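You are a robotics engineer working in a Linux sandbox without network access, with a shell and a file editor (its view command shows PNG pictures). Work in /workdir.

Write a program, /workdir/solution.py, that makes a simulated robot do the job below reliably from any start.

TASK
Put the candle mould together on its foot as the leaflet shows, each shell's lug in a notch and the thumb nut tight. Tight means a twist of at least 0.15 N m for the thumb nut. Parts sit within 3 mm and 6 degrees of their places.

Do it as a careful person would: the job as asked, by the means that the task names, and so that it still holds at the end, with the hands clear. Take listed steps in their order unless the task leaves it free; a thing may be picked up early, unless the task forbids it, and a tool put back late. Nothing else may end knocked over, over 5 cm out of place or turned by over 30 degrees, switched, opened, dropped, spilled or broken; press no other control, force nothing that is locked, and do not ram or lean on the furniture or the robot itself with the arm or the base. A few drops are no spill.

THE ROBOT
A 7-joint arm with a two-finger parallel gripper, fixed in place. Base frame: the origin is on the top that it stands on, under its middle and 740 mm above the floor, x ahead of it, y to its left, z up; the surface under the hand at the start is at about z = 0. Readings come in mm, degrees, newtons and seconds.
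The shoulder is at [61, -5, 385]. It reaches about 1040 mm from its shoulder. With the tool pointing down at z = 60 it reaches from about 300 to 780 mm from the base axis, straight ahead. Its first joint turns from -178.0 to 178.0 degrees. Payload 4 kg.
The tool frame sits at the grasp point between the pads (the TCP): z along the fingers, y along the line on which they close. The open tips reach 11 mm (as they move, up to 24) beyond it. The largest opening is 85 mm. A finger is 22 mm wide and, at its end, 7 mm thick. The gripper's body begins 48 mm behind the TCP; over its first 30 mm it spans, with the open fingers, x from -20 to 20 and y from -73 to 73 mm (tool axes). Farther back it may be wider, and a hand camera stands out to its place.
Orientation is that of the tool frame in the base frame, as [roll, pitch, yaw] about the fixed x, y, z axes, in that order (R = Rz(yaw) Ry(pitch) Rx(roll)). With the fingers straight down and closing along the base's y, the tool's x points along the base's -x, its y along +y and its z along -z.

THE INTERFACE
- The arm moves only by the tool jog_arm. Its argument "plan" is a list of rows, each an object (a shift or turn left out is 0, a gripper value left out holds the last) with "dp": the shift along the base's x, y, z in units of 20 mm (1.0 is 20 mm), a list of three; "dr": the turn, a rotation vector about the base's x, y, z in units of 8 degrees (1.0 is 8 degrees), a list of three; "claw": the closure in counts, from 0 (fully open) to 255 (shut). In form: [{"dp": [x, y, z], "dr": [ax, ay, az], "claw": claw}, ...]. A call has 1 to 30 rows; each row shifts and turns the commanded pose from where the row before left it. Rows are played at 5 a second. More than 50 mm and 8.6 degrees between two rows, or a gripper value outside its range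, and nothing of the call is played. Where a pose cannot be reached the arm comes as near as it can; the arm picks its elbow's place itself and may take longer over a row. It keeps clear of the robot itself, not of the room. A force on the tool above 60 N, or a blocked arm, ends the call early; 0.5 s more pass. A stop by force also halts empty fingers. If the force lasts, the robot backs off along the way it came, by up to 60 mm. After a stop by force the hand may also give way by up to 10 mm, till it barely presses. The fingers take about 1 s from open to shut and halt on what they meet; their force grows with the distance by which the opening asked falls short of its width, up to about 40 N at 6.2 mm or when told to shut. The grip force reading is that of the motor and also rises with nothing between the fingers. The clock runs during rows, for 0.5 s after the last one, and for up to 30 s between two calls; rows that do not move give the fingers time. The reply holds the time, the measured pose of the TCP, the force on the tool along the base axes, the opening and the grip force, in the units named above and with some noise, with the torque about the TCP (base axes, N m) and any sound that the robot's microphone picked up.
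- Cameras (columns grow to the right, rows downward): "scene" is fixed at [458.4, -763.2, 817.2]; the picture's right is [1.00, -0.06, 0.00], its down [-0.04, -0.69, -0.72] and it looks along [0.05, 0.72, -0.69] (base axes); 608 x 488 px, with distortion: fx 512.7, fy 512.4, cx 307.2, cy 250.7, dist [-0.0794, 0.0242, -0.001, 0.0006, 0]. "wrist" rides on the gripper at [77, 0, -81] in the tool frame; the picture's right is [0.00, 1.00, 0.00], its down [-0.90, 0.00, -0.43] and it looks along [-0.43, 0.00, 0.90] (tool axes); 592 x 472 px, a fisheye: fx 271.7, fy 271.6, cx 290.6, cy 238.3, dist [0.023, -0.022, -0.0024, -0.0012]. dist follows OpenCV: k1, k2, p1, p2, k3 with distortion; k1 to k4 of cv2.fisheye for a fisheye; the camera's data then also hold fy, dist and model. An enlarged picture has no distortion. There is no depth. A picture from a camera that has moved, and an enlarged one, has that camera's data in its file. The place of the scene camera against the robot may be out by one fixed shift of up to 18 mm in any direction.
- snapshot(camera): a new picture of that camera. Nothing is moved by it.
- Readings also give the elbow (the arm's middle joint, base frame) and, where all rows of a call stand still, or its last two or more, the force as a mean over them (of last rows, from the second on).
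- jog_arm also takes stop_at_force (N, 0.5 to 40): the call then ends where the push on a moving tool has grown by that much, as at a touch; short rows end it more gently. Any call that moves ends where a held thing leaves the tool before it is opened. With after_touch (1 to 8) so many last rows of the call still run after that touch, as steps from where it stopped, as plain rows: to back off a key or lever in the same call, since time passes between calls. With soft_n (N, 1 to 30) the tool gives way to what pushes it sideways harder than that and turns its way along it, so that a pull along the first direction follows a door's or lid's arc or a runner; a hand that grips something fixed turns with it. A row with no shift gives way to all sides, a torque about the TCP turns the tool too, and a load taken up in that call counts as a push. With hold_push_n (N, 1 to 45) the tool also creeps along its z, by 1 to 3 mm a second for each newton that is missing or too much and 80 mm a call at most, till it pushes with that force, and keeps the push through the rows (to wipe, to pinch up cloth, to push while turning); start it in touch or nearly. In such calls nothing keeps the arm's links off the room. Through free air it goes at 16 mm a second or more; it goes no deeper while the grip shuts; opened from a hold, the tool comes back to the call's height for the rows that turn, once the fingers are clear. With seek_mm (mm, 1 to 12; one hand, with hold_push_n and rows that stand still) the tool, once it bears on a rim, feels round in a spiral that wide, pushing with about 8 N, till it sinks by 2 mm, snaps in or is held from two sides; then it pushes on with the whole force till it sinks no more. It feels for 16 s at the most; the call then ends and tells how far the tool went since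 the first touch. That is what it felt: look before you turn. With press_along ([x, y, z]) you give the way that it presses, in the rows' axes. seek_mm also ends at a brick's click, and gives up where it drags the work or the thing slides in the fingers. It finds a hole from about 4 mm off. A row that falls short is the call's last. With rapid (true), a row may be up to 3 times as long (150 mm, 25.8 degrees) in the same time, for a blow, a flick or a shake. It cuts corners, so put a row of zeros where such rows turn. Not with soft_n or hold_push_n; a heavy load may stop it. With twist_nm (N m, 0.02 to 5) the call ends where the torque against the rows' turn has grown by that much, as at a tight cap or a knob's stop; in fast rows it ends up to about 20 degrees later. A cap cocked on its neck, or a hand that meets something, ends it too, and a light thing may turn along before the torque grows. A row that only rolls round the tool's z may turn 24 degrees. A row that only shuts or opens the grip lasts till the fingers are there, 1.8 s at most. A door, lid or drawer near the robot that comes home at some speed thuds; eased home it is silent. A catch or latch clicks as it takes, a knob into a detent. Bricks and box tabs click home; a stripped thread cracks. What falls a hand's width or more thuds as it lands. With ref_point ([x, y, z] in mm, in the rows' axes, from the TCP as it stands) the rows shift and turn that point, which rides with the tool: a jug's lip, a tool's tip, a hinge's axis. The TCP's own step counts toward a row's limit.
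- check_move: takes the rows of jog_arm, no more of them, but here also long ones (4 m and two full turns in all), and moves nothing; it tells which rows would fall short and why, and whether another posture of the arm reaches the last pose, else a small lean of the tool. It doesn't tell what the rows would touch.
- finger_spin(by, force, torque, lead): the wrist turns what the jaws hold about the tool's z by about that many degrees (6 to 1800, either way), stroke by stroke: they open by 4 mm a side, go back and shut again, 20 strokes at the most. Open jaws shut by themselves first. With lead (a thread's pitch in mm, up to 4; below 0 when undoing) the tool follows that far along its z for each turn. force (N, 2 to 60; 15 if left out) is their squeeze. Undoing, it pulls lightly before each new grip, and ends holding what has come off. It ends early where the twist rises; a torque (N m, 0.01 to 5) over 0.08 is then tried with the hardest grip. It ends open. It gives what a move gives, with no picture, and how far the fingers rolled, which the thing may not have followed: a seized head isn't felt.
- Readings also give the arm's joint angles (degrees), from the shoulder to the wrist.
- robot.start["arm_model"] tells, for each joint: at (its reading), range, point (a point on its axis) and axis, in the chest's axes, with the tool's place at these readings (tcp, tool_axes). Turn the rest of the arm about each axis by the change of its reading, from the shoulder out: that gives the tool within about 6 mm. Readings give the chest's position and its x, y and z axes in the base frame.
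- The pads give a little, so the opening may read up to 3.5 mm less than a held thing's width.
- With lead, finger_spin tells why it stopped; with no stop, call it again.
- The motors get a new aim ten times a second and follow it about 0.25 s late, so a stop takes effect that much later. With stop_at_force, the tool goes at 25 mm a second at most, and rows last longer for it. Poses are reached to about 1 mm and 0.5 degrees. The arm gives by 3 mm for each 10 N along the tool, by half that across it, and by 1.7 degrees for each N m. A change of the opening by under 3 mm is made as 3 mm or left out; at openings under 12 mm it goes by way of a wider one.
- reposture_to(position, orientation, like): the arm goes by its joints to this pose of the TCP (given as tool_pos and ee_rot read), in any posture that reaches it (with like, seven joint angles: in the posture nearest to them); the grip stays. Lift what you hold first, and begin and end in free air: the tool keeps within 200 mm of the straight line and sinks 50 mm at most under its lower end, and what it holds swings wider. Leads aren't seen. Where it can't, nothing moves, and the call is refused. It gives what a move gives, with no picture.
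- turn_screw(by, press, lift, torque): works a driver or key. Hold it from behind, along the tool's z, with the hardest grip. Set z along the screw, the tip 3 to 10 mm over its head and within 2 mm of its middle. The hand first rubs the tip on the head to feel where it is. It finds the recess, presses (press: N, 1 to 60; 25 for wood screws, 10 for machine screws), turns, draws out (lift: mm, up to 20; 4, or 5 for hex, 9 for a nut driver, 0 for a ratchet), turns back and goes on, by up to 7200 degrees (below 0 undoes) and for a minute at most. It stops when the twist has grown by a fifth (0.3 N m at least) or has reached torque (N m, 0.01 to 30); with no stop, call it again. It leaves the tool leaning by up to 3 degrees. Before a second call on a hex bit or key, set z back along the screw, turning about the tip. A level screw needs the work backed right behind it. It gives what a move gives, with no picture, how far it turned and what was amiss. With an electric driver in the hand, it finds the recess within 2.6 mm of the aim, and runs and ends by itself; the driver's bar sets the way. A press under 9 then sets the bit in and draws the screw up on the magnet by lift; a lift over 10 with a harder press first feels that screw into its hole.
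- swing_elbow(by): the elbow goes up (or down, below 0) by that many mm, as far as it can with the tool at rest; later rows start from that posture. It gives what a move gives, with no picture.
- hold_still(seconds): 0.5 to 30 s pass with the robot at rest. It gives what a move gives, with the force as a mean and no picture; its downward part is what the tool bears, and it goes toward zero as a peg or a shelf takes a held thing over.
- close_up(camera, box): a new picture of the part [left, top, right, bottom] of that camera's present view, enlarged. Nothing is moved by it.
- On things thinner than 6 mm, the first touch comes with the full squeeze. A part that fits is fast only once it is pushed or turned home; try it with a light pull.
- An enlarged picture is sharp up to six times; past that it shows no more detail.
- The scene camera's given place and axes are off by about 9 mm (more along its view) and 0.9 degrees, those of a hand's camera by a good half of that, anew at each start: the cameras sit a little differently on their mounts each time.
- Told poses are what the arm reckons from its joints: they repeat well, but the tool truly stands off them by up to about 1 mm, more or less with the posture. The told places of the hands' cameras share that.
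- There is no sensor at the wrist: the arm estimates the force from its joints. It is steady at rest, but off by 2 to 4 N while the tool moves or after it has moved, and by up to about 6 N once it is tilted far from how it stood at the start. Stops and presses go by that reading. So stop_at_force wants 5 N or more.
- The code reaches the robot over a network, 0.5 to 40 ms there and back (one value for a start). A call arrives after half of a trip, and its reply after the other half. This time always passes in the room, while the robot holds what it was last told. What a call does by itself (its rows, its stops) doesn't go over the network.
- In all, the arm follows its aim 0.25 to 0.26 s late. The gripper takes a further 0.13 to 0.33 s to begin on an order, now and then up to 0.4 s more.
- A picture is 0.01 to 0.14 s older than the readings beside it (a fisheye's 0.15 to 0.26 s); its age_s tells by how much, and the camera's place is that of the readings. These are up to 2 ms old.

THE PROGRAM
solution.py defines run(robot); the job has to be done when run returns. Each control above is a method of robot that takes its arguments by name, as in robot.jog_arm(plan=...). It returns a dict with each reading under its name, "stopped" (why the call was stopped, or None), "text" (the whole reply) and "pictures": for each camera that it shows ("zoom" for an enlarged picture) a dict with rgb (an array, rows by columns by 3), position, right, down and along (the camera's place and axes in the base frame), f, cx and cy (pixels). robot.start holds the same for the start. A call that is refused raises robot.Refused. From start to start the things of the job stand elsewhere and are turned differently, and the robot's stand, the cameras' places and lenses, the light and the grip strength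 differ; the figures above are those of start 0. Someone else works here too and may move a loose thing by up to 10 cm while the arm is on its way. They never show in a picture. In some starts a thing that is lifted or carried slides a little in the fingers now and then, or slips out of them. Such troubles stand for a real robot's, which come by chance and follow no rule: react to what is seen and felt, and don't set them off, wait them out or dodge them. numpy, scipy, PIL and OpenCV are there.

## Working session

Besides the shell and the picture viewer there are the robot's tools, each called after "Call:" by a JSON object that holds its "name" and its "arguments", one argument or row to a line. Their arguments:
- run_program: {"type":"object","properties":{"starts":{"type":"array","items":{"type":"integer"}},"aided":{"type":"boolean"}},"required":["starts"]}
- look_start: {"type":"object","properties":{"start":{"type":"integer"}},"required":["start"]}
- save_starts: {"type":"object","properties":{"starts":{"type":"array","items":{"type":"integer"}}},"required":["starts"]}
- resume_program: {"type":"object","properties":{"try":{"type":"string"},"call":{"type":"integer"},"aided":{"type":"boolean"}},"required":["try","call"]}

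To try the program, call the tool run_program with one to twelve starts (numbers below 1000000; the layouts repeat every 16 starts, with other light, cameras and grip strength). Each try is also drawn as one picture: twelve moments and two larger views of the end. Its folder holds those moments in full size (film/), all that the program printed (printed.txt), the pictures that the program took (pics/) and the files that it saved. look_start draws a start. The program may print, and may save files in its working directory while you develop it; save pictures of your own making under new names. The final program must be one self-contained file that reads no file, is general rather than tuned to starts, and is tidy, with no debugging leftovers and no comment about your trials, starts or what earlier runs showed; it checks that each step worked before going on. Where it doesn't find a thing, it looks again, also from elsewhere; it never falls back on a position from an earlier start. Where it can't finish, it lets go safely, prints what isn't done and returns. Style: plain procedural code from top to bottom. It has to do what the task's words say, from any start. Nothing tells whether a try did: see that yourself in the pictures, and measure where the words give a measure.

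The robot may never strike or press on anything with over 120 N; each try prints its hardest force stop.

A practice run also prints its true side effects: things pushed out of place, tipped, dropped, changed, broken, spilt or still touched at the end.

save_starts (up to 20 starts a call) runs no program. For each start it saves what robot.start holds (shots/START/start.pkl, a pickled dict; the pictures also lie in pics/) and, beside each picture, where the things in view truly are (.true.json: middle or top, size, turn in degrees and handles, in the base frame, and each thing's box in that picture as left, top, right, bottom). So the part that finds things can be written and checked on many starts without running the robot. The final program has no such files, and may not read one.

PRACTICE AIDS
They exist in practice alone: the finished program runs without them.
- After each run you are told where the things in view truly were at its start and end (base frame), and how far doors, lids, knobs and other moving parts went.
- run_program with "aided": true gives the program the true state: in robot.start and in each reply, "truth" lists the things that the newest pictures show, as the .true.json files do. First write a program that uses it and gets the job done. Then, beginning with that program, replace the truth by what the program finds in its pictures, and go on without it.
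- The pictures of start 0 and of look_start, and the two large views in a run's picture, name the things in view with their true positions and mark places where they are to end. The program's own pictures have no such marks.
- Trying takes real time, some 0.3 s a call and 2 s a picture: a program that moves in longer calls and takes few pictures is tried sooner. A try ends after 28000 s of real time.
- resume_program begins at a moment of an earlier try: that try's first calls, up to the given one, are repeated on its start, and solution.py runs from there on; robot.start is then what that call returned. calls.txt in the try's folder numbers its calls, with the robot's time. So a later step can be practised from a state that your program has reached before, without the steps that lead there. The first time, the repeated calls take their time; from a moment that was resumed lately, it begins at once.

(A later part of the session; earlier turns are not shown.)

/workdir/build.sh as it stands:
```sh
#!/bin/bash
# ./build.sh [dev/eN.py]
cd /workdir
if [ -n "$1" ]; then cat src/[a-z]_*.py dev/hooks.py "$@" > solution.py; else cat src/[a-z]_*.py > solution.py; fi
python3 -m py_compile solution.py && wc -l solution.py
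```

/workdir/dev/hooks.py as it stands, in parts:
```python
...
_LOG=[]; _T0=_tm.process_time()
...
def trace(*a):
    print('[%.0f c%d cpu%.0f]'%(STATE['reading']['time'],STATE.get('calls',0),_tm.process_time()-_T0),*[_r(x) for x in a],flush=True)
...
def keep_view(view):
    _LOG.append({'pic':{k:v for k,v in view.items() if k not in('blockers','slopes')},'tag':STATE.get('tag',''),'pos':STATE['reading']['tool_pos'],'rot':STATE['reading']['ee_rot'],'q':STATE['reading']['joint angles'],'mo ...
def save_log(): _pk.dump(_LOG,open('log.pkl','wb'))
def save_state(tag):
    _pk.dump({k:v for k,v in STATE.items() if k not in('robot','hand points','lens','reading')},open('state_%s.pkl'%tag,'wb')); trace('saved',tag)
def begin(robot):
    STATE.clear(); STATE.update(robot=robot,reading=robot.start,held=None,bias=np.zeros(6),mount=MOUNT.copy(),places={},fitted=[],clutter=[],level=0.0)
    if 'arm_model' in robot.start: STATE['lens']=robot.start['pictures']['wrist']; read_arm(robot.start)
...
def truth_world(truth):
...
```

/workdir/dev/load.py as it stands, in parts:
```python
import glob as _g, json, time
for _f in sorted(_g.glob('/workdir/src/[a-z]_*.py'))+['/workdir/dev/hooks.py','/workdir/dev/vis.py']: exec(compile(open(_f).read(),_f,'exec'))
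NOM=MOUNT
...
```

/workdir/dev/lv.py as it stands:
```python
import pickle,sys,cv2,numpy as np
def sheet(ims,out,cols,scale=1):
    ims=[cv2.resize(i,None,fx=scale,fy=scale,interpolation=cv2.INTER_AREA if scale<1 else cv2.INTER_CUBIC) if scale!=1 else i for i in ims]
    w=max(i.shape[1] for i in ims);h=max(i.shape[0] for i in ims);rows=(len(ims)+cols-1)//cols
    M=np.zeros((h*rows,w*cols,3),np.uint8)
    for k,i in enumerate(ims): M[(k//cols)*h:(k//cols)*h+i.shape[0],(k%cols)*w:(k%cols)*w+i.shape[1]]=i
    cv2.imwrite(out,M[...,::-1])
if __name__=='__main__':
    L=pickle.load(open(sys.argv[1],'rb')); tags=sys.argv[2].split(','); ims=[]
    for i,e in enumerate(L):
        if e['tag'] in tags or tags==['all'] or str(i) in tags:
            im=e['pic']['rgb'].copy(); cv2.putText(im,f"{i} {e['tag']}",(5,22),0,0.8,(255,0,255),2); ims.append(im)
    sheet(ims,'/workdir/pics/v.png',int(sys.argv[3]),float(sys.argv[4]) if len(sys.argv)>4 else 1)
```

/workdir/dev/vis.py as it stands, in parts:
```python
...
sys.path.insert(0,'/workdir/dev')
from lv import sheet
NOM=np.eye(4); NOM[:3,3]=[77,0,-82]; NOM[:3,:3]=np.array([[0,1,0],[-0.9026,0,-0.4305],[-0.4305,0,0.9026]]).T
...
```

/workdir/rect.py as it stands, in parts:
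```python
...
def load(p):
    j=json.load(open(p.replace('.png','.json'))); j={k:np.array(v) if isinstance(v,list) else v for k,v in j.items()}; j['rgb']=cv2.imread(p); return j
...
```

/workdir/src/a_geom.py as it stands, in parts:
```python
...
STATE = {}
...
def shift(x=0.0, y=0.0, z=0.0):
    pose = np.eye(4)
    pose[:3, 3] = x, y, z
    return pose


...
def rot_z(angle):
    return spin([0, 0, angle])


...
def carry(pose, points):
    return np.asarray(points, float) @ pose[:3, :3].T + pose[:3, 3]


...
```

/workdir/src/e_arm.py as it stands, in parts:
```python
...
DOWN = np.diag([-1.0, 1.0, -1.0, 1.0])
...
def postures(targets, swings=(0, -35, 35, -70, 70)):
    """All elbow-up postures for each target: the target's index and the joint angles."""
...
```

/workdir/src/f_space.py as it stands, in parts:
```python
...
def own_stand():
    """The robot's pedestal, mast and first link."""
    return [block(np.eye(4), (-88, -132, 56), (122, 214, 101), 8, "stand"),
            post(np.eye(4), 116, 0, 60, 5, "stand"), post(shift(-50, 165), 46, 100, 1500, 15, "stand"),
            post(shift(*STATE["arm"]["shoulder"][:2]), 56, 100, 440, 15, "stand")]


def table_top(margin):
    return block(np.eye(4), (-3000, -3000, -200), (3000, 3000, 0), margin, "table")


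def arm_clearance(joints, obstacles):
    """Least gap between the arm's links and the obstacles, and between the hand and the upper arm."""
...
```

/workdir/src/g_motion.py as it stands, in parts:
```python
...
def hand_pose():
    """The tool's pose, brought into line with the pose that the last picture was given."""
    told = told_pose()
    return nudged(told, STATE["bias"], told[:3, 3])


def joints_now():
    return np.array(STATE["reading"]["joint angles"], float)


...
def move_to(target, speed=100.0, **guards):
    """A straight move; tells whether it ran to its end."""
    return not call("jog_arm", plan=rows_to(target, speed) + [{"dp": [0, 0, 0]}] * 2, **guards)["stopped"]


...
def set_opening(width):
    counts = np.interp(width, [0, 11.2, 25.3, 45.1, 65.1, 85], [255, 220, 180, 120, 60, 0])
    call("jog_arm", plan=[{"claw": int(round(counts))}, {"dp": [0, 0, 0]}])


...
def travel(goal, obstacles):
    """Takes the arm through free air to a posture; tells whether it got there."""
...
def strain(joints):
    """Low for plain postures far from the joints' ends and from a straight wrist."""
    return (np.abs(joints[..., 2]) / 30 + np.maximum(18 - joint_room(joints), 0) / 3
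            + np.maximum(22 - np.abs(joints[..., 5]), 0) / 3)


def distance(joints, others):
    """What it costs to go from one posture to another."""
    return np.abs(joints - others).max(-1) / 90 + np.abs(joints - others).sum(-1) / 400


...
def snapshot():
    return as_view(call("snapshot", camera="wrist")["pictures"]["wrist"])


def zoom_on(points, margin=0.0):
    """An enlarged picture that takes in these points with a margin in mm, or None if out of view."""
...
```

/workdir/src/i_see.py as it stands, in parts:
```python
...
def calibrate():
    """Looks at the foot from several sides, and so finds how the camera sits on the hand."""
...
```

```bash
cd /workdir && python3 - <<'EOF'
p='/workdir/dev/hooks.py'; s=open(p).read()
s=s.replace("    _LOG.append({'pic'","    _log({'pic'")
s=s.replace("def save_log(): _pk.dump(_LOG,open('log.pkl','wb'))","def _log(e):\n    with open('views.pkl','ab') as f: _pk.dump(e,f)\ndef save_log(): pass")
open(p,'w').write(s)
p='/workdir/dev/lv.py'; s=open(p).read()
s=s.replace("if __name__","""def load_log(path):
    import os,glob
    if os.path.isdir(path): path=(glob.glob(path+'/views.pkl')+glob.glob(path+'/log.pkl'))[0]
    out=[]
    with open(path,'rb') as f:
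        while True:
            try: e=pickle.load(f)
            except EOFError: break
            out+=e if isinstance(e,list) else [e]
    return out
if __name__""").replace("L=pickle.load(open(sys.argv[1],'rb'))","L=load_log(sys.argv[1])")
open(p,'w').write(s)
p='/workdir/dev/vis.py'; s=open(p).read()
s=s.replace("from lv import sheet","from lv import sheet,load_log")
open(p,'w').write(s)
EOF
cat > dev/e5.py <<'EOF'

def survey_pictures():
    here=hand_pose()
    move_to(shift(z=max(390-here[2,3],0))@here,200)
    around=own_stand()+[table_top(300)]
    bearings=[75,38,1,-36,-73,-110]
    views=[]
    for b in bearings:
        hands=np.array([rot_z(b)@shift(470,0,390)@rot_z(s)@DOWN@shift(x=-77) for s in (90,-90)])
        q=postures(hands)[1]; q=q[arm_clearance(q,around)>0]
        k=np.argmin(strain(q)+distance(q,joints_now()))
        ok=travel(q[k],around); trace('survey',b,ok,joints_now())
        STATE['tag']='survey'; views.append(snapshot())
        STATE['tag']='half'
        for r0,r1,w in ((130,500,190),(470,900,270)):
            zoom_on(carry(rot_z(b),[[r0,0,0],[r1,0,0],[(r0+r1)/2,w,0],[(r0+r1)/2,-w,0]]),15)
def run(robot):
    begin(robot); truth_world(robot.start['truth']); trace(list(STATE['places']))
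    _pk.dump(robot.start['truth'],open('truth.pkl','wb'))
    survey_pictures()
    STATE['tag']='fingers'; zoom_on(carry(hand_pose(),[[11,52,11],[11,-52,11],[-11,52,-30],[-11,-52,-30]]),5)
    set_opening(30); zoom_on(carry(hand_pose(),[[11,24,24],[11,-24,24],[-11,24,-20],[-11,-24,-20]]),5); set_opening(85)
    if 'leaflet' in STATE['places'] and 'foot' in STATE['places']:
        STATE['tag']='cal'; calibrate(); save_state('cal')
EOF
./build.sh dev/e5.py
```

```text
1222 solution.py
```

Call:
{"name": "run_program", "arguments": {
  "starts": [0,1,2,3,4,5,6,7,8,9,10,11],
  "aided": true
}}

```text
start 0: the program ran to its end; ended at 69 s after 60 calls; force stops 0; side effects: none; picture: runs/011_start0/film.png
truly, at the start (base frame, mm): mould foot middle [378.0, 9.0, 81.0], turned 61.0 degrees; seal plug middle [368.0, 202.0, 14.0], turned -144.0 degrees; mould shell middle [229.0, 328.0, 55.0], turned 169.0 degrees; mould shell middle [169.0, 101.0, 60.0], turned -162.0 degrees; wide blue band middle [759.0, -311.0, 7.0], turned -65.0 degrees; narrow yellow band middle [626.0, -166.0, 12.0], turned -45.0 degrees; pouring collar middle [626.0, -307.0, 16.0], turned -45.0 degrees; wick bar middle [555.0, -237.0, 10.0], turned -45.0 degrees; thumb nut middle [324.0, 247.0, 8.0], turned 138.0 degrees; mould parts tray middle [626.0, -237.0, 5.0], turned -45.0 degrees; candle mould leaflet middle [638.0, 137.0, 133.0], turned -46.0 degrees
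truly, at the end (base frame, mm): mould foot middle [378.0, 9.0, 81.0], turned 61.0 degrees; seal plug middle [368.0, 202.0, 14.0], turned -144.0 degrees; mould shell middle [229.0, 328.0, 55.0], turned 169.0 degrees; mould shell middle [169.0, 101.0, 60.0], turned -162.0 degrees; wide blue band middle [759.0, -311.0, 7.0], turned -65.0 degrees; narrow yellow band middle [626.0, -166.0, 12.0], turned -45.0 degrees; pouring collar middle [626.0, -307.0, 16.0], turned -45.0 degrees; wick bar middle [555.0, -237.0, 10.0], turned -45.0 degrees; thumb nut middle [324.0, 247.0, 8.0], turned 138.0 degrees; candle mould leaflet middle [638.0, 137.0, 133.0], turned -46.0 degrees; shell tray middle [225.0, 156.0, 7.0], turned -44.0 degrees; mould parts tray middle [626.0, -237.0, 5.0], turned -45.0 degrees
[0 c0 cpu0] ['foot', 'plug', 'first shell', 'second shell', 'blue band', 'yellow band', 'collar', 'wick bar', 'thumb nut', 'tray 1', 'leaflet']
[8 c4 cpu0] survey 75 True [69.9, 27.7, -35.0, 78.4, 15.8, 79.0, -120.0]
[11 c9 cpu0] survey 38 True [52.4, 18.8, -0.5, 86.6, 0.1, 74.7, -104.7]
[15 c14 cpu0] survey 1 True [12.7, 16.1, 1.4, 90.4, -0.3, 73.7, -100.5]
[19 c19 cpu1] survey -36 True [-28.5, 16.7, 2.7, 89.7, -0.7, 73.6, -94.7]
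[22 c24 cpu1] survey -73 True [-68.9, 20.8, 2.5, 83.7, -0.9, 75.8, -91.6]
[26 c29 cpu1] survey -110 True [-105.0, 25.9, 4.3, 75.8, -1.8, 78.5, -90.8]
[37 c40 cpu2] calibration view 330 15 0 0.73 [384.34, 1.05, 13.87]
[42 c43 cpu2] calibration view 300 40 90 0.58 [383.77, 12.88, -0.58]
[45 c46 cpu3] calibration view 220 50 110 0.61 [379.12, 11.26, 1.83]
[50 c49 cpu3] calibration view 210 52 180 0.55 [378.21, 10.1, 1.61]
[61 c54 cpu4] calibration view 320 45 210 0.53 [378.13, 10.6, 0.79]
[65 c57 cpu5] calibration view 220 45 270 0.48 [379.02, 12.88, -1.45]
[69 c60 cpu6] calibration view 230 25 340 0.59 [378.31, 10.91, 0.68]
[69 c60 cpu8] calibrated 0.51 [0.51, 0.47] [70.45, -2.24, -68.08] [0.25, -0.17, -0.14] [378.68, 10.5, 0.28] 61.31
[69 c60 cpu8] saved cal

start 1: the program ran to its end; ended at 100 s after 68 calls; force stops 0; side effects: none; picture: runs/011_start1/film.png
truly, at the start (base frame, mm): mould foot middle [350.0, -71.0, 81.0], turned 124.0 degrees; seal plug middle [478.0, 171.0, 19.0], turned -79.0 degrees; mould shell middle [407.0, 105.0, 60.0], turned 28.0 degrees; mould shell middle [703.0, 175.0, 55.0], turned 35.0 degrees; wide blue band middle [152.0, -308.0, 12.0], turned -135.0 degrees; narrow yellow band middle [223.0, -237.0, 12.0], turned -135.0 degrees; pouring collar middle [81.0, -237.0, 16.0], turned -135.0 degrees; wick bar middle [69.0, -363.0, 5.0], turned -161.0 degrees; thumb nut middle [623.0, 61.0, 8.0], turned 178.0 degrees; candle mould leaflet middle [551.0, -224.0, 133.0], turned -134.0 degrees; shell tray middle [489.0, 134.0, 7.0], turned -129.0 degrees
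truly, at the end (base frame, mm): mould foot middle [350.0, -71.0, 81.0], turned 124.0 degrees; seal plug middle [478.0, 171.0, 19.0], turned -79.0 degrees; mould shell middle [407.0, 105.0, 60.0], turned 28.0 degrees; mould shell middle [703.0, 175.0, 55.0], turned 35.0 degrees; wide blue band middle [152.0, -308.0, 12.0], turned -135.0 degrees; narrow yellow band middle [223.0, -237.0, 12.0], turned -135.0 degrees; pouring collar middle [81.0, -237.0, 16.0], turned -135.0 degrees; wick bar middle [69.0, -363.0, 5.0], turned -161.0 degrees; thumb nut middle [623.0, 61.0, 8.0], turned 178.0 degrees; candle mould leaflet middle [551.0, -224.0, 133.0], turned -134.0 degrees; shell tray middle [489.0, 134.0, 7.0], turned -129.0 degrees; mould parts tray middle [152.0, -237.0, 5.0], turned -135.0 degrees
[0 c0 cpu0] ['foot', 'plug', 'first shell', 'second shell', 'blue band', 'yellow band', 'collar', 'wick bar', 'thumb nut', 'leaflet', 'tray 1']
[12 c5 cpu0] survey 75 True [70.9, 27.3, -33.4, 78.6, 15.2, 78.7, -119.4]
[16 c10 cpu0] survey 38 True [52.2, 18.7, -1.0, 86.8, 0.2, 74.5, -105.1]
[19 c15 cpu0] survey 1 True [12.4, 16.1, 1.2, 90.5, -0.4, 73.5, -100.2]
[23 c20 cpu1] survey -36 True [-29.2, 16.7, 1.6, 89.6, -0.4, 73.7, -95.0]
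[27 c25 cpu1] survey -73 True [-69.3, 20.7, 2.2, 83.8, -1.0, 75.6, -91.4]
[30 c30 cpu1] survey -110 True [-105.7, 25.6, 3.4, 76.3, -1.7, 78.0, -90.6]
[41 c41 cpu2] calibration view 330 15 0 0.7 [353.3, -69.53, 3.22]
[46 c44 cpu2] calibration view 300 40 90 0.63 [351.81, -64.0, 2.96]
[49 c47 cpu3] calibration view 220 50 110 0.56 [349.93, -70.86, 0.88]
[49 c47 cpu3] refused it found no way there; nothing moved
[52 c48 cpu3] refused it found no way there; nothing moved
[54 c49 cpu3] refused it found no way there; nothing moved
[82 c54 cpu4] calibration view 210 52 180 0.55 [349.74, -71.23, 0.9]
[92 c59 cpu5] calibration view 320 45 210 0.5 [352.26, -66.58, -5.5]
[95 c62 cpu6] calibration view 220 45 270 0.51 [350.27, -70.52, -0.3]
[100 c65 cpu7] calibration view 230 25 340 0.59 [349.48, -69.5, -2.07]
[100 c65 cpu8] calibrated 0.52 [0.52, 0.46] [72.16, 1.8, -76.38] [-0.19, 0.55, -0.79] [349.75, -70.73, -0.89] 123.79
[100 c65 cpu8] saved cal

start 2: the program ran to its end; ended at 59 s after 55 calls; force stops 0; side effects: none; picture: runs/011_start2/film.png
truly, at the start (base frame, mm): mould foot middle [327.0, 29.0, 81.0], turned 133.0 degrees; seal plug middle [585.0, 232.0, 19.0], turned -95.0 degrees; mould shell middle [457.0, 52.0, 55.0], turned -41.0 degrees; mould shell middle [697.0, 210.0, 55.0], turned 59.0 degrees; wide blue band middle [57.0, -351.0, 7.0], turned -42.0 degrees; narrow yellow band middle [318.0, -216.0, 7.0], turned 101.0 degrees; pouring collar middle [163.0, -322.0, 16.0], turned -91.0 degrees; wick bar middle [-2.0, -292.0, 5.0], turned 24.0 degrees; thumb nut middle [578.0, 317.0, 8.0], turned 120.0 degrees; shell tray middle [548.0, 159.0, 7.0], turned -135.0 degrees; candle mould leaflet middle [615.0, -163.0, 133.0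], turned -134.0 degrees
truly, at the end (base frame, mm): mould foot middle [327.0, 29.0, 81.0], turned 133.0 degrees; seal plug middle [585.0, 232.0, 19.0], turned -95.0 degrees; mould shell middle [457.0, 52.0, 55.0], turned -41.0 degrees; mould shell middle [697.0, 210.0, 55.0], turned 59.0 degrees; wide blue band middle [57.0, -351.0, 7.0], turned -42.0 degrees; narrow yellow band middle [318.0, -216.0, 7.0], turned 101.0 degrees; pouring collar middle [163.0, -322.0, 16.0], turned -91.0 degrees; wick bar middle [-2.0, -292.0, 5.0], turned 24.0 degrees; thumb nut middle [578.0, 317.0, 8.0], turned 120.0 degrees; shell tray middle [548.0, 159.0, 7.0], turned -135.0 degrees; candle mould leaflet middle [615.0, -163.0, 133.0], turned -134.0 degrees; mould parts tray middle [152.0, -237.0, 5.0], turned -135.0 degrees
[0 c0 cpu0] ['foot', 'plug', 'first shell', 'second shell', 'blue band', 'yellow band', 'collar', 'wick bar', 'thumb nut', 'tray 1', 'leaflet']
[7 c3 cpu0] survey 75 True [73.0, 21.0, 0.6, 83.4, -0.1, 75.7, 92.6]
[11 c8 cpu0] survey 38 True [32.4, 17.0, -0.1, 89.2, 0.0, 73.8, 95.6]
[15 c13 cpu0] survey 1 True [-9.7, 16.0, -0.1, 90.6, 0.1, 73.4, 100.7]
[18 c18 cpu1] survey -36 True [-49.9, 18.5, 1.7, 87.2, -0.6, 74.4, 105.7]
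[22 c23 cpu1] survey -73 True [-89.2, 23.2, 0.7, 79.9, -0.2, 76.9, 107.0]
[26 c28 cpu1] survey -110 True [-124.5, 28.3, 1.5, 71.9, -0.8, 80.0, 106.3]
[38 c39 cpu2] calibration view 330 15 0 0.77 [328.73, 26.6, 9.48]
[41 c42 cpu2] calibration view 300 40 90 0.62 [326.14, 30.1, 2.08]
[44 c45 cpu3] calibration view 220 50 110 0.59 [327.52, 28.34, 0.58]
[52 c49 cpu4] calibration view 320 45 210 0.59 [326.86, 29.75, 2.87]
[55 c52 cpu4] calibration view 220 45 270 0.59 [328.08, 27.37, 3.89]
[59 c55 cpu5] calibration view 230 25 340 0.59 [328.46, 28.94, 2.01]
[59 c55 cpu7] calibrated 0.55 [0.55, 0.49] [74.99, 1.33, -76.14] [0.71, 0.39, -0.11] [327.78, 29.77, 1.9] 133.1
[59 c55 cpu7] saved cal

start 3: the program ran to its end; ended at 69 s after 61 calls; force stops 0; side effects: none; picture: runs/011_start3/film.png
truly, at the start (base frame, mm): mould foot middle [322.0, 211.0, 81.0], turned 153.0 degrees; seal plug middle [230.0, 407.0, 19.0], turned 167.0 degrees; mould shell middle [143.0, 323.0, 55.0], turned -35.0 degrees; mould shell middle [403.0, 469.0, 55.0], turned 128.0 degrees; wide blue band middle [322.0, -159.0, 12.0], turned -92.0 degrees; narrow yellow band middle [326.0, -59.0, 12.0], turned -92.0 degrees; pouring collar middle [226.0, -247.0, 11.0], turned -164.0 degrees; wick bar middle [226.0, -55.0, 10.0], turned -92.0 degrees; thumb nut middle [345.0, 550.0, 9.0], turned -100.0 degrees; candle mould leaflet middle [536.0, 136.0, 133.0], turned -90.0 degrees; shell tray middle [289.0, 433.0, 7.0], turned -88.0 degrees
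truly, at the end (base frame, mm): mould foot middle [322.0, 211.0, 81.0], turned 153.0 degrees; seal plug middle [230.0, 407.0, 19.0], turned 167.0 degrees; mould shell middle [143.0, 323.0, 55.0], turned -35.0 degrees; mould shell middle [403.0, 469.0, 55.0], turned 128.0 degrees; wide blue band middle [322.0, -159.0, 12.0], turned -92.0 degrees; narrow yellow band middle [326.0, -59.0, 12.0], turned -92.0 degrees; pouring collar middle [226.0, -247.0, 11.0], turned -164.0 degrees; wick bar middle [226.0, -55.0, 10.0], turned -92.0 degrees; thumb nut middle [345.0, 550.0, 9.0], turned -100.0 degrees; candle mould leaflet middle [536.0, 136.0, 133.0], turned -90.0 degrees; shell tray middle [289.0, 433.0, 7.0], turned -88.0 degrees; mould parts tray middle [274.0, -107.0, 5.0], turned -92.0 degrees
[0 c0 cpu0] ['foot', 'plug', 'first shell', 'second shell', 'blue band', 'yellow band', 'collar', 'wick bar', 'thumb nut', 'leaflet', 'tray 1']
[6 c3 cpu0] survey 75 True [72.0, 21.0, -0.6, 83.4, 0.2, 75.8, 92.3]
[9 c8 cpu0] survey 38 True [32.5, 17.0, 0.3, 89.1, -0.3, 73.9, 95.9]
[13 c13 cpu0] survey 1 True [-9.9, 15.9, 0.0, 90.7, -0.2, 73.3, 101.1]
[16 c18 cpu1] survey -36 True [-51.3, 18.5, 0.0, 87.0, -0.2, 74.5, 105.4]
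[20 c23 cpu1] survey -73 True [-89.3, 23.3, 0.7, 79.9, -0.4, 76.9, 107.0]
[24 c28 cpu1] survey -110 True [-124.5, 28.4, 1.4, 71.8, -0.6, 80.0, 105.8]
[38 c41 cpu2] calibration view 330 15 0 0.5 [317.75, 212.59, 1.92]
[42 c44 cpu2] calibration view 300 40 90 0.67 [316.85, 211.23, -14.3]
[45 c47 cpu3] calibration view 220 50 110 0.63 [322.59, 209.64, 0.27]
[51 c50 cpu4] calibration view 210 52 180 0.59 [322.98, 212.29, 1.96]
[62 c55 cpu5] calibration view 320 45 210 0.58 [323.88, 210.27, 2.31]
[66 c58 cpu6] calibration view 220 45 270 0.56 [323.21, 211.82, 0.99]
[69 c61 cpu6] calibration view 230 25 340 0.63 [323.2, 212.17, -0.57]
[69 c61 cpu8] calibrated 0.55 [0.55, 0.49] [83.36, 3.63, -91.92] [-0.49, 0.01, 0.02] [323.23, 212.4, 1.18] 153.29
[69 c61 cpu8] saved cal

start 4: the program ran to its end; ended at 28 s after 35 calls; force stops 0; side effects: none; picture: runs/011_start4/film.png
truly, at the start (base frame, mm): mould foot middle [413.0, 5.0, 81.0], turned -53.0 degrees; seal plug middle [521.0, 215.0, 19.0], turned 175.0 degrees; mould shell middle [623.0, 225.0, 60.0], turned -39.0 degrees; mould shell middle [580.0, 280.0, 60.0], turned 110.0 degrees; wide blue band middle [162.0, -258.0, 12.0], turned -147.0 degrees; narrow yellow band middle [159.0, -416.0, 7.0], turned 1.0 degrees; pouring collar middle [27.0, -311.0, 11.0], turned 178.0 degrees; wick bar middle [86.0, -357.0, 5.0], turned 44.0 degrees; thumb nut middle [646.0, 75.0, 8.0], turned -148.0 degrees; shell tray middle [564.0, 190.0, 7.0], turned -132.0 degrees; pink daisy t-shirt middle [749.0, 331.0, 32.0], its own corners (two of the hem, then the upper outer ends) [[696.0, 271.0, 1.0], [741.0, 328.0, 1.0], [853.0, 296.0, 1.0], [656.0, 346.0, 1.0]], the middle of its top edge [824.0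, 374.0, 5.0], 21% lying open
truly, at the end (base frame, mm): mould foot middle [413.0, 5.0, 81.0], turned -53.0 degrees; seal plug middle [521.0, 215.0, 19.0], turned 175.0 degrees; mould shell middle [623.0, 225.0, 60.0], turned -39.0 degrees; mould shell middle [580.0, 280.0, 60.0], turned 110.0 degrees; wide blue band middle [162.0, -258.0, 12.0], turned -147.0 degrees; narrow yellow band middle [159.0, -416.0, 7.0], turned 1.0 degrees; pouring collar middle [27.0, -311.0, 11.0], turned 178.0 degrees; wick bar middle [86.0, -357.0, 5.0], turned 44.0 degrees; thumb nut middle [646.0, 75.0, 8.0], turned -148.0 degrees
[0 c0 cpu0] ['foot', 'plug', 'first shell', 'second shell', 'blue band', 'yellow band', 'collar', 'wick bar', 'thumb nut', 'tray 1']
[5 c3 cpu0] survey 75 True [72.1, 20.9, -0.6, 83.6, 0.4, 75.4, 92.5]
[9 c8 cpu0] survey 38 True [31.7, 17.0, -0.8, 89.1, 0.0, 73.9, 95.6]
[13 c13 cpu0] survey 1 True [-10.0, 16.0, -0.5, 90.6, 0.2, 73.4, 100.4]
[16 c18 cpu0] survey -36 True [-50.1, 18.5, 1.4, 87.1, -0.5, 74.4, 105.7]
[20 c23 cpu1] survey -73 True [-89.0, 23.2, 1.2, 79.9, -0.6, 76.9, 107.2]
[24 c28 cpu1] survey -110 True [-124.5, 28.3, 1.5, 72.0, -0.8, 79.9, 106.2]

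start 5: the program ran to its end; ended at 59 s after 55 calls; force stops 0; side effects: none; picture: runs/011_start5/film.png
truly, at the start (base frame, mm): mould foot middle [288.0, -84.0, 81.0], turned -142.0 degrees; seal plug middle [442.0, 194.0, 19.0], turned -135.0 degrees; mould shell middle [566.0, 193.0, 55.0], turned 61.0 degrees; mould shell middle [466.0, 127.0, 60.0], turned 116.0 degrees; wide blue band middle [41.0, -345.0, 12.0], turned -130.0 degrees; narrow yellow band middle [235.0, -255.0, 7.0], turned 140.0 degrees; pouring collar middle [11.0, -439.0, 11.0], turned -11.0 degrees; wick bar middle [29.0, -204.0, 10.0], turned -130.0 degrees; thumb nut middle [321.0, 47.0, 8.0], turned -175.0 degrees; candle mould leaflet middle [412.0, -293.0, 133.0], turned -137.0 degrees
truly, at the end (base frame, mm): mould foot middle [288.0, -84.0, 81.0], turned -142.0 degrees; seal plug middle [442.0, 194.0, 19.0], turned -135.0 degrees; mould shell middle [566.0, 193.0, 55.0], turned 61.0 degrees; mould shell middle [466.0, 127.0, 60.0], turned 116.0 degrees; wide blue band middle [41.0, -345.0, 12.0], turned -130.0 degrees; narrow yellow band middle [235.0, -255.0, 7.0], turned 140.0 degrees; pouring collar middle [11.0, -439.0, 11.0], turned -11.0 degrees; wick bar middle [29.0, -204.0, 10.0], turned -130.0 degrees; thumb nut middle [321.0, 47.0, 8.0], turned -175.0 degrees; candle mould leaflet middle [412.0, -293.0, 133.0], turned -137.0 degrees; shell tray middle [442.0, 124.0, 7.0], turned -135.0 degrees; mould parts tray middle [35.0, -275.0, 5.0], turned -130.0 degrees
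[0 c0 cpu0] ['foot', 'plug', 'first shell', 'second shell', 'blue band', 'yellow band', 'collar', 'wick bar', 'thumb nut', 'leaflet']
[9 c4 cpu0] survey 75 True [69.3, 27.7, -35.7, 78.6, 15.9, 78.7, -120.2]
[13 c9 cpu0] survey 38 True [52.7, 18.9, -0.3, 86.6, 0.1, 74.8, -104.8]
[17 c14 cpu0] survey 1 True [12.5, 16.0, 1.2, 90.6, -0.4, 73.5, -100.1]
[20 c19 cpu1] survey -36 True [-29.2, 16.9, 1.9, 89.4, -0.6, 73.9, -94.6]
[24 c24 cpu1] survey -73 True [-69.3, 20.7, 2.1, 83.9, -0.8, 75.5, -91.5]
[28 c29 cpu1] survey -110 True [-105.5, 25.6, 3.9, 76.3, -1.9, 78.1, -90.4]
[38 c40 cpu2] calibration view 330 15 0 0.71 [285.31, -81.03, -9.03]
[43 c43 cpu2] calibration view 300 40 90 0.64 [281.38, -83.87, -1.49]
[46 c46 cpu3] calibration view 220 50 110 0.58 [287.04, -84.76, 0.56]
[52 c49 cpu4] calibration view 320 45 210 0.67 [287.66, -84.95, 0.71]
[56 c52 cpu4] calibration view 220 45 270 0.53 [287.77, -82.41, -2.22]
[59 c55 cpu5] calibration view 230 25 340 0.61 [287.07, -83.47, -1.37]
[59 c55 cpu6] calibrated 0.55 [0.55, 0.47] [79.73, 4.93, -92.67] [0.6, 0.03, -0.04] [287.37, -85.17, 0.81] -141.98
[59 c55 cpu6] saved cal

start 6: the program ran to its end; ended at 108 s after 80 calls; force stops 0; side effects: none; picture: runs/011_start6/film.png
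truly, at the start (base frame, mm): mould foot middle [328.0, -95.0, 81.0], turned -117.0 degrees; seal plug middle [378.0, 76.0, 14.0], turned 122.0 degrees; mould shell middle [688.0, 139.0, 55.0], turned 23.0 degrees; mould shell middle [583.0, 13.0, 55.0], turned -171.0 degrees; wide blue band middle [8.0, -365.0, 7.0], turned -46.0 degrees; narrow yellow band middle [187.0, -281.0, 12.0], turned -135.0 degrees; pouring collar middle [45.0, -280.0, 16.0], turned -135.0 degrees; wick bar middle [116.0, -210.0, 10.0], turned -135.0 degrees; thumb nut middle [549.0, 262.0, 8.0], turned -177.0 degrees; candle mould leaflet middle [493.0, -265.0, 133.0], turned -132.0 degrees; mould parts tray middle [116.0, -281.0, 5.0], turned -135.0 degrees
truly, at the end (base frame, mm): mould foot middle [328.0, -95.0, 81.0], turned -117.0 degrees; seal plug middle [378.0, 76.0, 14.0], turned 122.0 degrees; mould shell middle [688.0, 139.0, 55.0], turned 23.0 degrees; mould shell middle [583.0, 13.0, 55.0], turned -171.0 degrees; wide blue band middle [8.0, -365.0, 7.0], turned -46.0 degrees; narrow yellow band middle [187.0, -281.0, 12.0], turned -135.0 degrees; pouring collar middle [45.0, -280.0, 16.0], turned -135.0 degrees; wick bar middle [116.0, -210.0, 10.0], turned -135.0 degrees; thumb nut middle [549.0, 262.0, 8.0], turned -177.0 degrees; candle mould leaflet middle [493.0, -265.0, 133.0], turned -132.0 degrees; mould parts tray middle [116.0, -281.0, 5.0], turned -135.0 degrees; shell tray middle [513.0, 124.0, 7.0], turned -135.0 degrees
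[0 c0 cpu0] ['foot', 'plug', 'first shell', 'second shell', 'blue band', 'yellow band', 'collar', 'wick bar', 'thumb nut', 'leaflet', 'tray 1']
[10 c4 cpu0] survey 75 True [69.3, 27.9, -36.2, 78.5, 16.5, 79.0, -120.5]
[13 c9 cpu0] survey 38 True [52.6, 18.7, -0.3, 86.7, 0.0, 74.7, -104.8]
[17 c14 cpu0] survey 1 True [12.4, 16.1, 1.3, 90.5, -0.5, 73.6, -100.0]
[20 c19 cpu1] survey -36 True [-28.9, 16.8, 2.3, 89.4, -0.8, 73.9, -94.8]
[24 c24 cpu1] survey -73 True [-69.2, 20.6, 2.1, 83.9, -0.7, 75.5, -91.6]
[28 c29 cpu1] survey -110 True [-105.5, 25.8, 3.6, 75.9, -1.5, 78.4, -91.1]
[38 c40 cpu2] calibration view 330 15 0 0.7 [329.3, -95.92, 5.43]
[43 c43 cpu2] calibration view 300 40 90 0.61 [329.57, -94.05, -1.53]
[46 c46 cpu3] calibration view 220 50 110 0.53 [329.75, -92.37, 2.99]
[52 c48 cpu3] refused it found no way there; nothing moved
[54 c49 cpu3] refused it found no way there; nothing moved
[56 c50 cpu3] refused it found no way there; nothing moved
[68 c53 cpu4] refused it found no way there; nothing moved
[70 c54 cpu4] refused it found no way there; nothing moved
[70 c54 cpu4] refused it found no way there; nothing moved
[70 c54 cpu4] refused it found no way there; nothing moved
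[82 c56 cpu4] refused it found no way there; nothing moved
[86 c57 cpu4] refused it found no way there; nothing moved
[90 c58 cpu4] refused it found no way there; nothing moved
[90 c58 cpu4] refused it found no way there; nothing moved
[99 c63 cpu5] calibration view 320 45 210 0.58 [328.25, -94.08, 2.13]
[102 c66 cpu6] calibration view 220 45 270 0.54 [328.26, -93.98, 1.98]
[108 c69 cpu7] calibration view 230 25 340 0.65 [328.77, -94.23, 2.58]
[108 c69 cpu9] calibrated 0.53 [0.53, 0.46] [74.04, -1.06, -78.68] [-0.05, 0.2, -0.2] [328.58, -93.69, 1.78] -116.94
[108 c69 cpu9] saved cal

start 7: the program ran to its end; ended at 68 s after 59 calls; force stops 0; side effects: none; picture: runs/011_start7/film.png
truly, at the start (base frame, mm): mould foot middle [280.0, 188.0, 81.0], turned 35.0 degrees; seal plug middle [359.0, 411.0, 14.0], turned -17.0 degrees; mould shell middle [254.0, 402.0, 60.0], turned 74.0 degrees; mould shell middle [90.0, 270.0, 55.0], turned 177.0 degrees; wide blue band middle [254.0, -297.0, 7.0], turned -88.0 degrees; narrow yellow band middle [355.0, -58.0, 7.0], turned -77.0 degrees; pouring collar middle [175.0, -210.0, 16.0], turned -90.0 degrees; wick bar middle [175.0, -110.0, 10.0], turned -90.0 degrees; thumb nut middle [161.0, 487.0, 13.0], turned -135.0 degrees; candle mould leaflet middle [495.0, 120.0, 133.0], turned -90.0 degrees; shell tray middle [225.0, 400.0, 7.0], turned -90.0 degrees
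truly, at the end (base frame, mm): mould foot middle [280.0, 188.0, 81.0], turned 35.0 degrees; seal plug middle [359.0, 411.0, 14.0], turned -17.0 degrees; mould shell middle [254.0, 402.0, 60.0], turned 74.0 degrees; mould shell middle [90.0, 270.0, 55.0], turned 177.0 degrees; wide blue band middle [254.0, -297.0, 7.0], turned -88.0 degrees; narrow yellow band middle [355.0, -58.0, 7.0], turned -77.0 degrees; pouring collar middle [175.0, -210.0, 16.0], turned -90.0 degrees; wick bar middle [175.0, -110.0, 10.0], turned -90.0 degrees; thumb nut middle [161.0, 487.0, 13.0], turned -135.0 degrees; candle mould leaflet middle [495.0, 120.0, 133.0], turned -90.0 degrees; shell tray middle [225.0, 400.0, 7.0], turned -90.0 degrees; mould parts tray middle [225.0, -160.0, 5.0], turned -90.0 degrees
[0 c0 cpu0] ['foot', 'plug', 'first shell', 'second shell', 'blue band', 'yellow band', 'collar', 'wick bar', 'thumb nut', 'leaflet', 'tray 1']
[6 c3 cpu0] survey 75 True [71.6, 21.2, -1.4, 83.2, 0.6, 75.9, 92.1]
[9 c8 cpu0] survey 38 True [32.5, 17.0, 0.1, 89.2, -0.1, 73.9, 95.5]
[13 c13 cpu0] survey 1 True [-10.0, 16.2, -0.5, 90.3, 0.2, 73.8, 100.7]
[17 c18 cpu1] survey -36 True [-50.8, 18.6, 0.2, 86.9, 0.1, 74.6, 105.2]
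[20 c23 cpu1] survey -73 True [-89.2, 23.3, 0.8, 79.8, -0.4, 77.0, 107.1]
[24 c28 cpu1] survey -110 True [-124.6, 28.0, 1.3, 72.4, -0.6, 79.3, 106.1]
[39 c40 cpu2] calibration view 330 15 0 0.79 [285.02, 191.25, 2.45]
[42 c43 cpu3] calibration view 300 40 90 0.68 [282.98, 186.87, -2.46]
[46 c46 cpu3] calibration view 220 50 110 0.6 [280.67, 192.98, 2.7]
[52 c49 cpu4] calibration view 210 52 180 0.64 [282.12, 186.82, -0.73]
[61 c53 cpu5] calibration view 320 45 210 0.62 [280.12, 186.2, 2.4]
[64 c56 cpu6] calibration view 220 45 270 0.57 [280.83, 186.49, 1.77]
[68 c59 cpu6] calibration view 230 25 340 0.69 [280.63, 187.16, 2.24]
[68 c59 cpu8] calibrated 0.57 [0.57, 0.5] [75.36, 0.44, -81.51] [0.25, -0.5, 0.93] [280.08, 187.28, 1.53] 34.97
[68 c59 cpu8] saved cal

start 8: the program ran to its end; ended at 66 s after 58 calls; force stops 0; side effects: none; picture: runs/011_start8/film.png
truly, at the start (base frame, mm): mould foot middle [548.0, 199.0, 81.0], turned 97.0 degrees; seal plug middle [684.0, 283.0, 19.0], turned -31.0 degrees; mould shell middle [626.0, 330.0, 60.0], turned 12.0 degrees; mould shell middle [797.0, 224.0, 55.0], turned -57.0 degrees; wide blue band middle [329.0, -131.0, 12.0], turned -135.0 degrees; narrow yellow band middle [400.0, -60.0, 12.0], turned -135.0 degrees; pouring collar middle [259.0, -201.0, 11.0], turned 180.0 degrees; wick bar middle [329.0, 11.0, 10.0], turned -135.0 degrees; thumb nut middle [737.0, 328.0, 13.0], turned -39.0 degrees; candle mould leaflet middle [683.0, -61.0, 133.0], turned -131.0 degrees; shell tray middle [725.0, 336.0, 7.0], turned -135.0 degrees
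truly, at the end (base frame, mm): mould foot middle [548.0, 199.0, 81.0], turned 97.0 degrees; seal plug middle [684.0, 283.0, 19.0], turned -31.0 degrees; mould shell middle [626.0, 330.0, 60.0], turned 12.0 degrees; mould shell middle [797.0, 224.0, 55.0], turned -57.0 degrees; wide blue band middle [329.0, -131.0, 12.0], turned -135.0 degrees; narrow yellow band middle [400.0, -60.0, 12.0], turned -135.0 degrees; pouring collar middle [259.0, -201.0, 11.0], turned 180.0 degrees; wick bar middle [329.0, 11.0, 10.0], turned -135.0 degrees; thumb nut middle [737.0, 328.0, 13.0], turned -39.0 degrees; candle mould leaflet middle [683.0, -61.0, 133.0], turned -131.0 degrees; shell tray middle [725.0, 336.0, 7.0], turned -135.0 degrees; mould parts tray middle [329.0, -60.0, 5.0], turned -135.0 degrees
[0 c0 cpu0] ['foot', 'plug', 'first shell', 'second shell', 'blue band', 'yellow band', 'collar', 'wick bar', 'thumb nut', 'leaflet', 'tray 1']
[6 c3 cpu0] survey 75 True [72.4, 21.1, 0.1, 83.4, -0.1, 75.7, 92.5]
[10 c8 cpu0] survey 38 True [32.4, 16.9, -0.2, 89.2, 0.2, 73.8, 95.4]
[14 c13 cpu0] survey 1 True [-9.8, 16.1, -0.2, 90.5, 0.2, 73.6, 100.5]
[18 c18 cpu1] survey -36 True [-51.2, 18.5, -0.1, 87.1, 0.0, 74.4, 105.3]
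[21 c23 cpu1] survey -73 True [-89.6, 23.3, 0.4, 79.8, -0.4, 77.0, 107.0]
[25 c28 cpu1] survey -110 True [-124.6, 28.4, 1.5, 71.7, -0.9, 80.1, 106.0]
[38 c39 cpu2] calibration view 330 15 0 0.8 [552.15, 198.88, 4.54]
[41 c42 cpu2] calibration view 300 40 90 0.61 [548.99, 197.12, -1.79]
[44 c45 cpu3] calibration view 220 50 110 0.57 [550.58, 202.38, 1.3]
[48 c48 cpu4] calibration view 210 52 180 0.54 [549.45, 198.1, -0.29]
[53 c51 cpu5] calibration view 320 45 210 0.6 [548.64, 199.44, 0.84]
[62 c55 cpu5] calibration view 220 45 270 0.56 [548.87, 198.59, 1.94]
[66 c58 cpu6] calibration view 230 25 340 0.68 [549.07, 198.96, 2.32]
[66 c58 cpu8] calibrated 0.54 [0.54, 0.46] [78.03, 1.88, -78.98] [0.59, -0.32, 0.63] [548.71, 199.27, 0.47] 97.45
[66 c58 cpu8] saved cal

start 9: the program ran to its end; ended at 73 s after 60 calls; force stops 0; side effects: none; picture: runs/011_start9/film.png
truly, at the start (base frame, mm): mould foot middle [366.0, -87.0, 81.0], turned -117.0 degrees; seal plug middle [635.0, 65.0, 14.0], turned -177.0 degrees; mould shell middle [506.0, 185.0, 60.0], turned -112.0 degrees; mould shell middle [320.0, 114.0, 55.0], turned 57.0 degrees; wide blue band middle [259.0, -223.0, 7.0], turned 33.0 degrees; narrow yellow band middle [134.0, -351.0, 12.0], turned 126.0 degrees; pouring collar middle [46.0, -272.0, 16.0], turned -135.0 degrees; wick bar middle [36.0, -393.0, 5.0], turned -88.0 degrees; thumb nut middle [635.0, 201.0, 8.0], turned -61.0 degrees; candle mould leaflet middle [508.0, -237.0, 133.0], turned -141.0 degrees; mould parts tray middle [117.0, -272.0, 5.0], turned -135.0 degrees
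truly, at the end (base frame, mm): mould foot middle [366.0, -87.0, 81.0], turned -117.0 degrees; seal plug middle [635.0, 65.0, 14.0], turned -177.0 degrees; mould shell middle [506.0, 185.0, 60.0], turned -112.0 degrees; mould shell middle [320.0, 114.0, 55.0], turned 57.0 degrees; wide blue band middle [259.0, -223.0, 7.0], turned 33.0 degrees; narrow yellow band middle [134.0, -351.0, 12.0], turned 126.0 degrees; pouring collar middle [46.0, -272.0, 16.0], turned -135.0 degrees; wick bar middle [36.0, -393.0, 5.0], turned -88.0 degrees; thumb nut middle [635.0, 201.0, 8.0], turned -61.0 degrees; candle mould leaflet middle [508.0, -237.0, 133.0], turned -141.0 degrees; shell tray middle [513.0, 124.0, 7.0], turned -135.0 degrees; mould parts tray middle [117.0, -272.0, 5.0], turned -135.0 degrees
[0 c0 cpu0] ['foot', 'plug', 'first shell', 'second shell', 'blue band', 'yellow band', 'collar', 'wick bar', 'thumb nut', 'leaflet', 'tray 1']
[10 c4 cpu0] survey 75 True [69.1, 27.8, -36.2, 78.6, 16.2, 78.8, -120.3]
[13 c9 cpu0] survey 38 True [52.1, 18.6, -0.9, 86.9, 0.1, 74.4, -105.0]
[17 c14 cpu0] survey 1 True [12.0, 16.0, 0.9, 90.6, -0.6, 73.5, -99.8]
[21 c19 cpu1] survey -36 True [-28.4, 17.0, 2.6, 89.3, -0.5, 74.0, -94.8]
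[24 c24 cpu1] survey -73 True [-69.3, 20.5, 2.3, 84.0, -1.1, 75.4, -91.2]
[28 c29 cpu1] survey -110 True [-105.4, 25.8, 3.7, 76.0, -1.5, 78.2, -91.0]
[38 c40 cpu2] calibration view 330 15 0 0.74 [368.08, -91.89, -0.76]
[44 c43 cpu2] calibration view 300 40 90 0.66 [364.99, -89.07, -2.05]
[47 c46 cpu3] calibration view 220 50 110 0.62 [366.42, -87.56, 2.17]
[52 c49 cpu4] calibration view 210 52 180 0.55 [366.5, -88.6, 0.68]
[65 c54 cpu5] calibration view 320 45 210 0.67 [365.52, -88.68, 1.44]
[68 c57 cpu6] calibration view 220 45 270 0.65 [365.89, -87.82, 0.58]
[73 c60 cpu6] calibration view 230 25 340 0.73 [365.8, -88.61, 1.81]
[73 c60 cpu8] calibrated 0.58 [0.58, 0.49] [76.53, 0.28, -83.55] [0.04, -0.57, 0.19] [365.63, -88.29, 1.38] -117.07
[73 c60 cpu8] saved cal

start 10: the program ran to its end; ended at 58 s after 55 calls; force stops 0; side effects: none; picture: runs/011_start10/film.png
truly, at the start (base frame, mm): mould foot middle [324.0, -77.0, 81.0], turned -167.0 degrees; seal plug middle [580.0, 132.0, 19.0], turned -69.0 degrees; mould shell middle [554.0, -17.0, 55.0], turned -40.0 degrees; mould shell middle [502.0, 28.0, 55.0], turned -20.0 degrees; wide blue band middle [21.0, -388.0, 7.0], turned 143.0 degrees; narrow yellow band middle [187.0, -272.0, 12.0], turned -135.0 degrees; pouring collar middle [105.0, -449.0, 11.0], turned 20.0 degrees; wick bar middle [-25.0, -337.0, 5.0], turned 46.0 degrees; thumb nut middle [512.0, 182.0, 13.0], turned -2.0 degrees; candle mould leaflet middle [442.0, -304.0, 133.0], turned -126.0 degrees; mould parts tray middle [117.0, -272.0, 5.0], turned -135.0 degrees
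truly, at the end (base frame, mm): mould foot middle [324.0, -77.0, 81.0], turned -167.0 degrees; seal plug middle [580.0, 132.0, 19.0], turned -69.0 degrees; mould shell middle [554.0, -17.0, 55.0], turned -40.0 degrees; mould shell middle [502.0, 28.0, 55.0], turned -20.0 degrees; wide blue band middle [21.0, -388.0, 7.0], turned 143.0 degrees; narrow yellow band middle [187.0, -272.0, 12.0], turned -135.0 degrees; pouring collar middle [105.0, -449.0, 11.0], turned 20.0 degrees; wick bar middle [-25.0, -337.0, 5.0], turned 46.0 degrees; thumb nut middle [512.0, 182.0, 13.0], turned -2.0 degrees; candle mould leaflet middle [442.0, -304.0, 133.0], turned -126.0 degrees; mould parts tray middle [117.0, -272.0, 5.0], turned -135.0 degrees; shell tray middle [556.0, 149.0, 7.0], turned -136.0 degrees
[0 c0 cpu0] ['foot', 'plug', 'first shell', 'second shell', 'blue band', 'yellow band', 'collar', 'wick bar', 'thumb nut', 'leaflet', 'tray 1']
[10 c4 cpu0] survey 75 True [70.1, 27.4, -34.7, 78.6, 15.8, 78.8, -119.9]
[13 c9 cpu0] survey 38 True [52.6, 19.0, -0.5, 86.4, 0.2, 74.9, -105.0]
[17 c14 cpu1] survey 1 True [12.3, 15.9, 1.1, 90.8, -0.4, 73.2, -100.0]
[20 c19 cpu1] survey -36 True [-28.8, 16.6, 2.2, 89.8, -0.6, 73.3, -95.0]
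[24 c24 cpu1] survey -73 True [-69.0, 20.6, 2.5, 84.0, -1.0, 75.5, -91.3]
[28 c29 cpu1] survey -110 True [-104.9, 25.5, 4.4, 76.3, -1.9, 78.0, -90.4]
[38 c40 cpu2] calibration view 330 15 0 0.66 [330.5, -72.72, -3.53]
[43 c43 cpu2] calibration view 300 40 90 0.6 [321.86, -72.57, -1.8]
[46 c46 cpu3] calibration view 220 50 110 0.61 [321.73, -79.25, -1.86]
[52 c49 cpu4] calibration view 320 45 210 0.57 [323.66, -76.6, 0.54]
[55 c52 cpu4] calibration view 220 45 270 0.54 [322.82, -78.93, 2.99]
[58 c55 cpu5] calibration view 230 25 340 0.56 [323.02, -76.23, -1.59]
[58 c55 cpu6] calibrated 0.5 [0.5, 0.44] [73.69, 3.94, -89.13] [-0.68, 0.29, 0.33] [323.37, -77.24, 1.2] -166.76
[58 c55 cpu6] saved cal

start 11: the program ran to its end; ended at 58 s after 55 calls; force stops 0; side effects: none; picture: runs/011_start11/film.png
truly, at the start (base frame, mm): mould foot middle [312.0, -44.0, 81.0], turned -31.0 degrees; seal plug middle [385.0, 133.0, 14.0], turned -168.0 degrees; mould shell middle [534.0, 318.0, 60.0], turned 7.0 degrees; mould shell middle [714.0, 86.0, 13.0], turned 118.0 degrees; wide blue band middle [117.0, -272.0, 12.0], turned -135.0 degrees; narrow yellow band middle [187.0, -202.0, 12.0], turned -135.0 degrees; pouring collar middle [10.0, -307.0, 11.0], turned -24.0 degrees; wick bar middle [117.0, -131.0, 10.0], turned -135.0 degrees; thumb nut middle [495.0, 184.0, 13.0], turned 152.0 degrees; candle mould leaflet middle [499.0, -215.0, 133.0], turned -133.0 degrees
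truly, at the end (base frame, mm): mould foot middle [312.0, -44.0, 81.0], turned -31.0 degrees; seal plug middle [385.0, 133.0, 14.0], turned -168.0 degrees; mould shell middle [534.0, 318.0, 60.0], turned 7.0 degrees; mould shell middle [714.0, 86.0, 13.0], turned 118.0 degrees; wide blue band middle [117.0, -272.0, 12.0], turned -135.0 degrees; narrow yellow band middle [187.0, -202.0, 12.0], turned -135.0 degrees; pouring collar middle [10.0, -307.0, 11.0], turned -24.0 degrees; wick bar middle [117.0, -131.0, 10.0], turned -135.0 degrees; thumb nut middle [495.0, 184.0, 13.0], turned 152.0 degrees; candle mould leaflet middle [499.0, -215.0, 133.0], turned -133.0 degrees; mould parts tray middle [117.0, -202.0, 5.0], turned -135.0 degrees; shell tray middle [538.0, 226.0, 7.0], turned -133.0 degrees
[0 c0 cpu0] ['foot', 'plug', 'first shell', 'second shell', 'blue band', 'yellow band', 'collar', 'wick bar', 'thumb nut', 'leaflet']
[8 c4 cpu0] survey 75 True [70.1, 27.5, -34.7, 78.5, 15.6, 78.8, -120.0]
[11 c9 cpu0] survey 38 True [52.5, 18.7, -0.4, 86.8, -0.1, 74.6, -105.0]
[15 c14 cpu0] survey 1 True [12.5, 16.0, 1.5, 90.6, -0.7, 73.4, -99.7]
[19 c19 cpu1] survey -36 True [-28.0, 16.8, 3.2, 89.6, -0.8, 73.7, -94.7]
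[22 c24 cpu1] survey -73 True [-68.6, 20.7, 2.9, 83.8, -0.9, 75.7, -91.3]
[26 c29 cpu1] survey -110 True [-105.7, 25.7, 3.2, 76.0, -1.2, 78.2, -91.1]
[36 c40 cpu2] calibration view 330 15 0 0.75 [309.63, -44.0, 3.31]
[42 c43 cpu2] calibration view 300 40 90 0.64 [315.46, -48.28, 1.73]
[45 c46 cpu3] calibration view 220 50 110 0.62 [313.03, -43.94, 0.24]
[51 c49 cpu4] calibration view 320 45 210 0.67 [313.52, -44.57, 0.76]
[54 c52 cpu5] calibration view 220 45 270 0.63 [313.97, -44.4, 0.5]
[58 c55 cpu6] calibration view 230 25 340 0.63 [313.22, -43.09, -1.58]
[58 c55 cpu8] calibrated 0.58 [0.58, 0.52] [80.77, -4.05, -77.55] [-0.23, -0.03, 0.36] [313.3, -44.24, -2.29] -30.59
[58 c55 cpu8] saved cal
```

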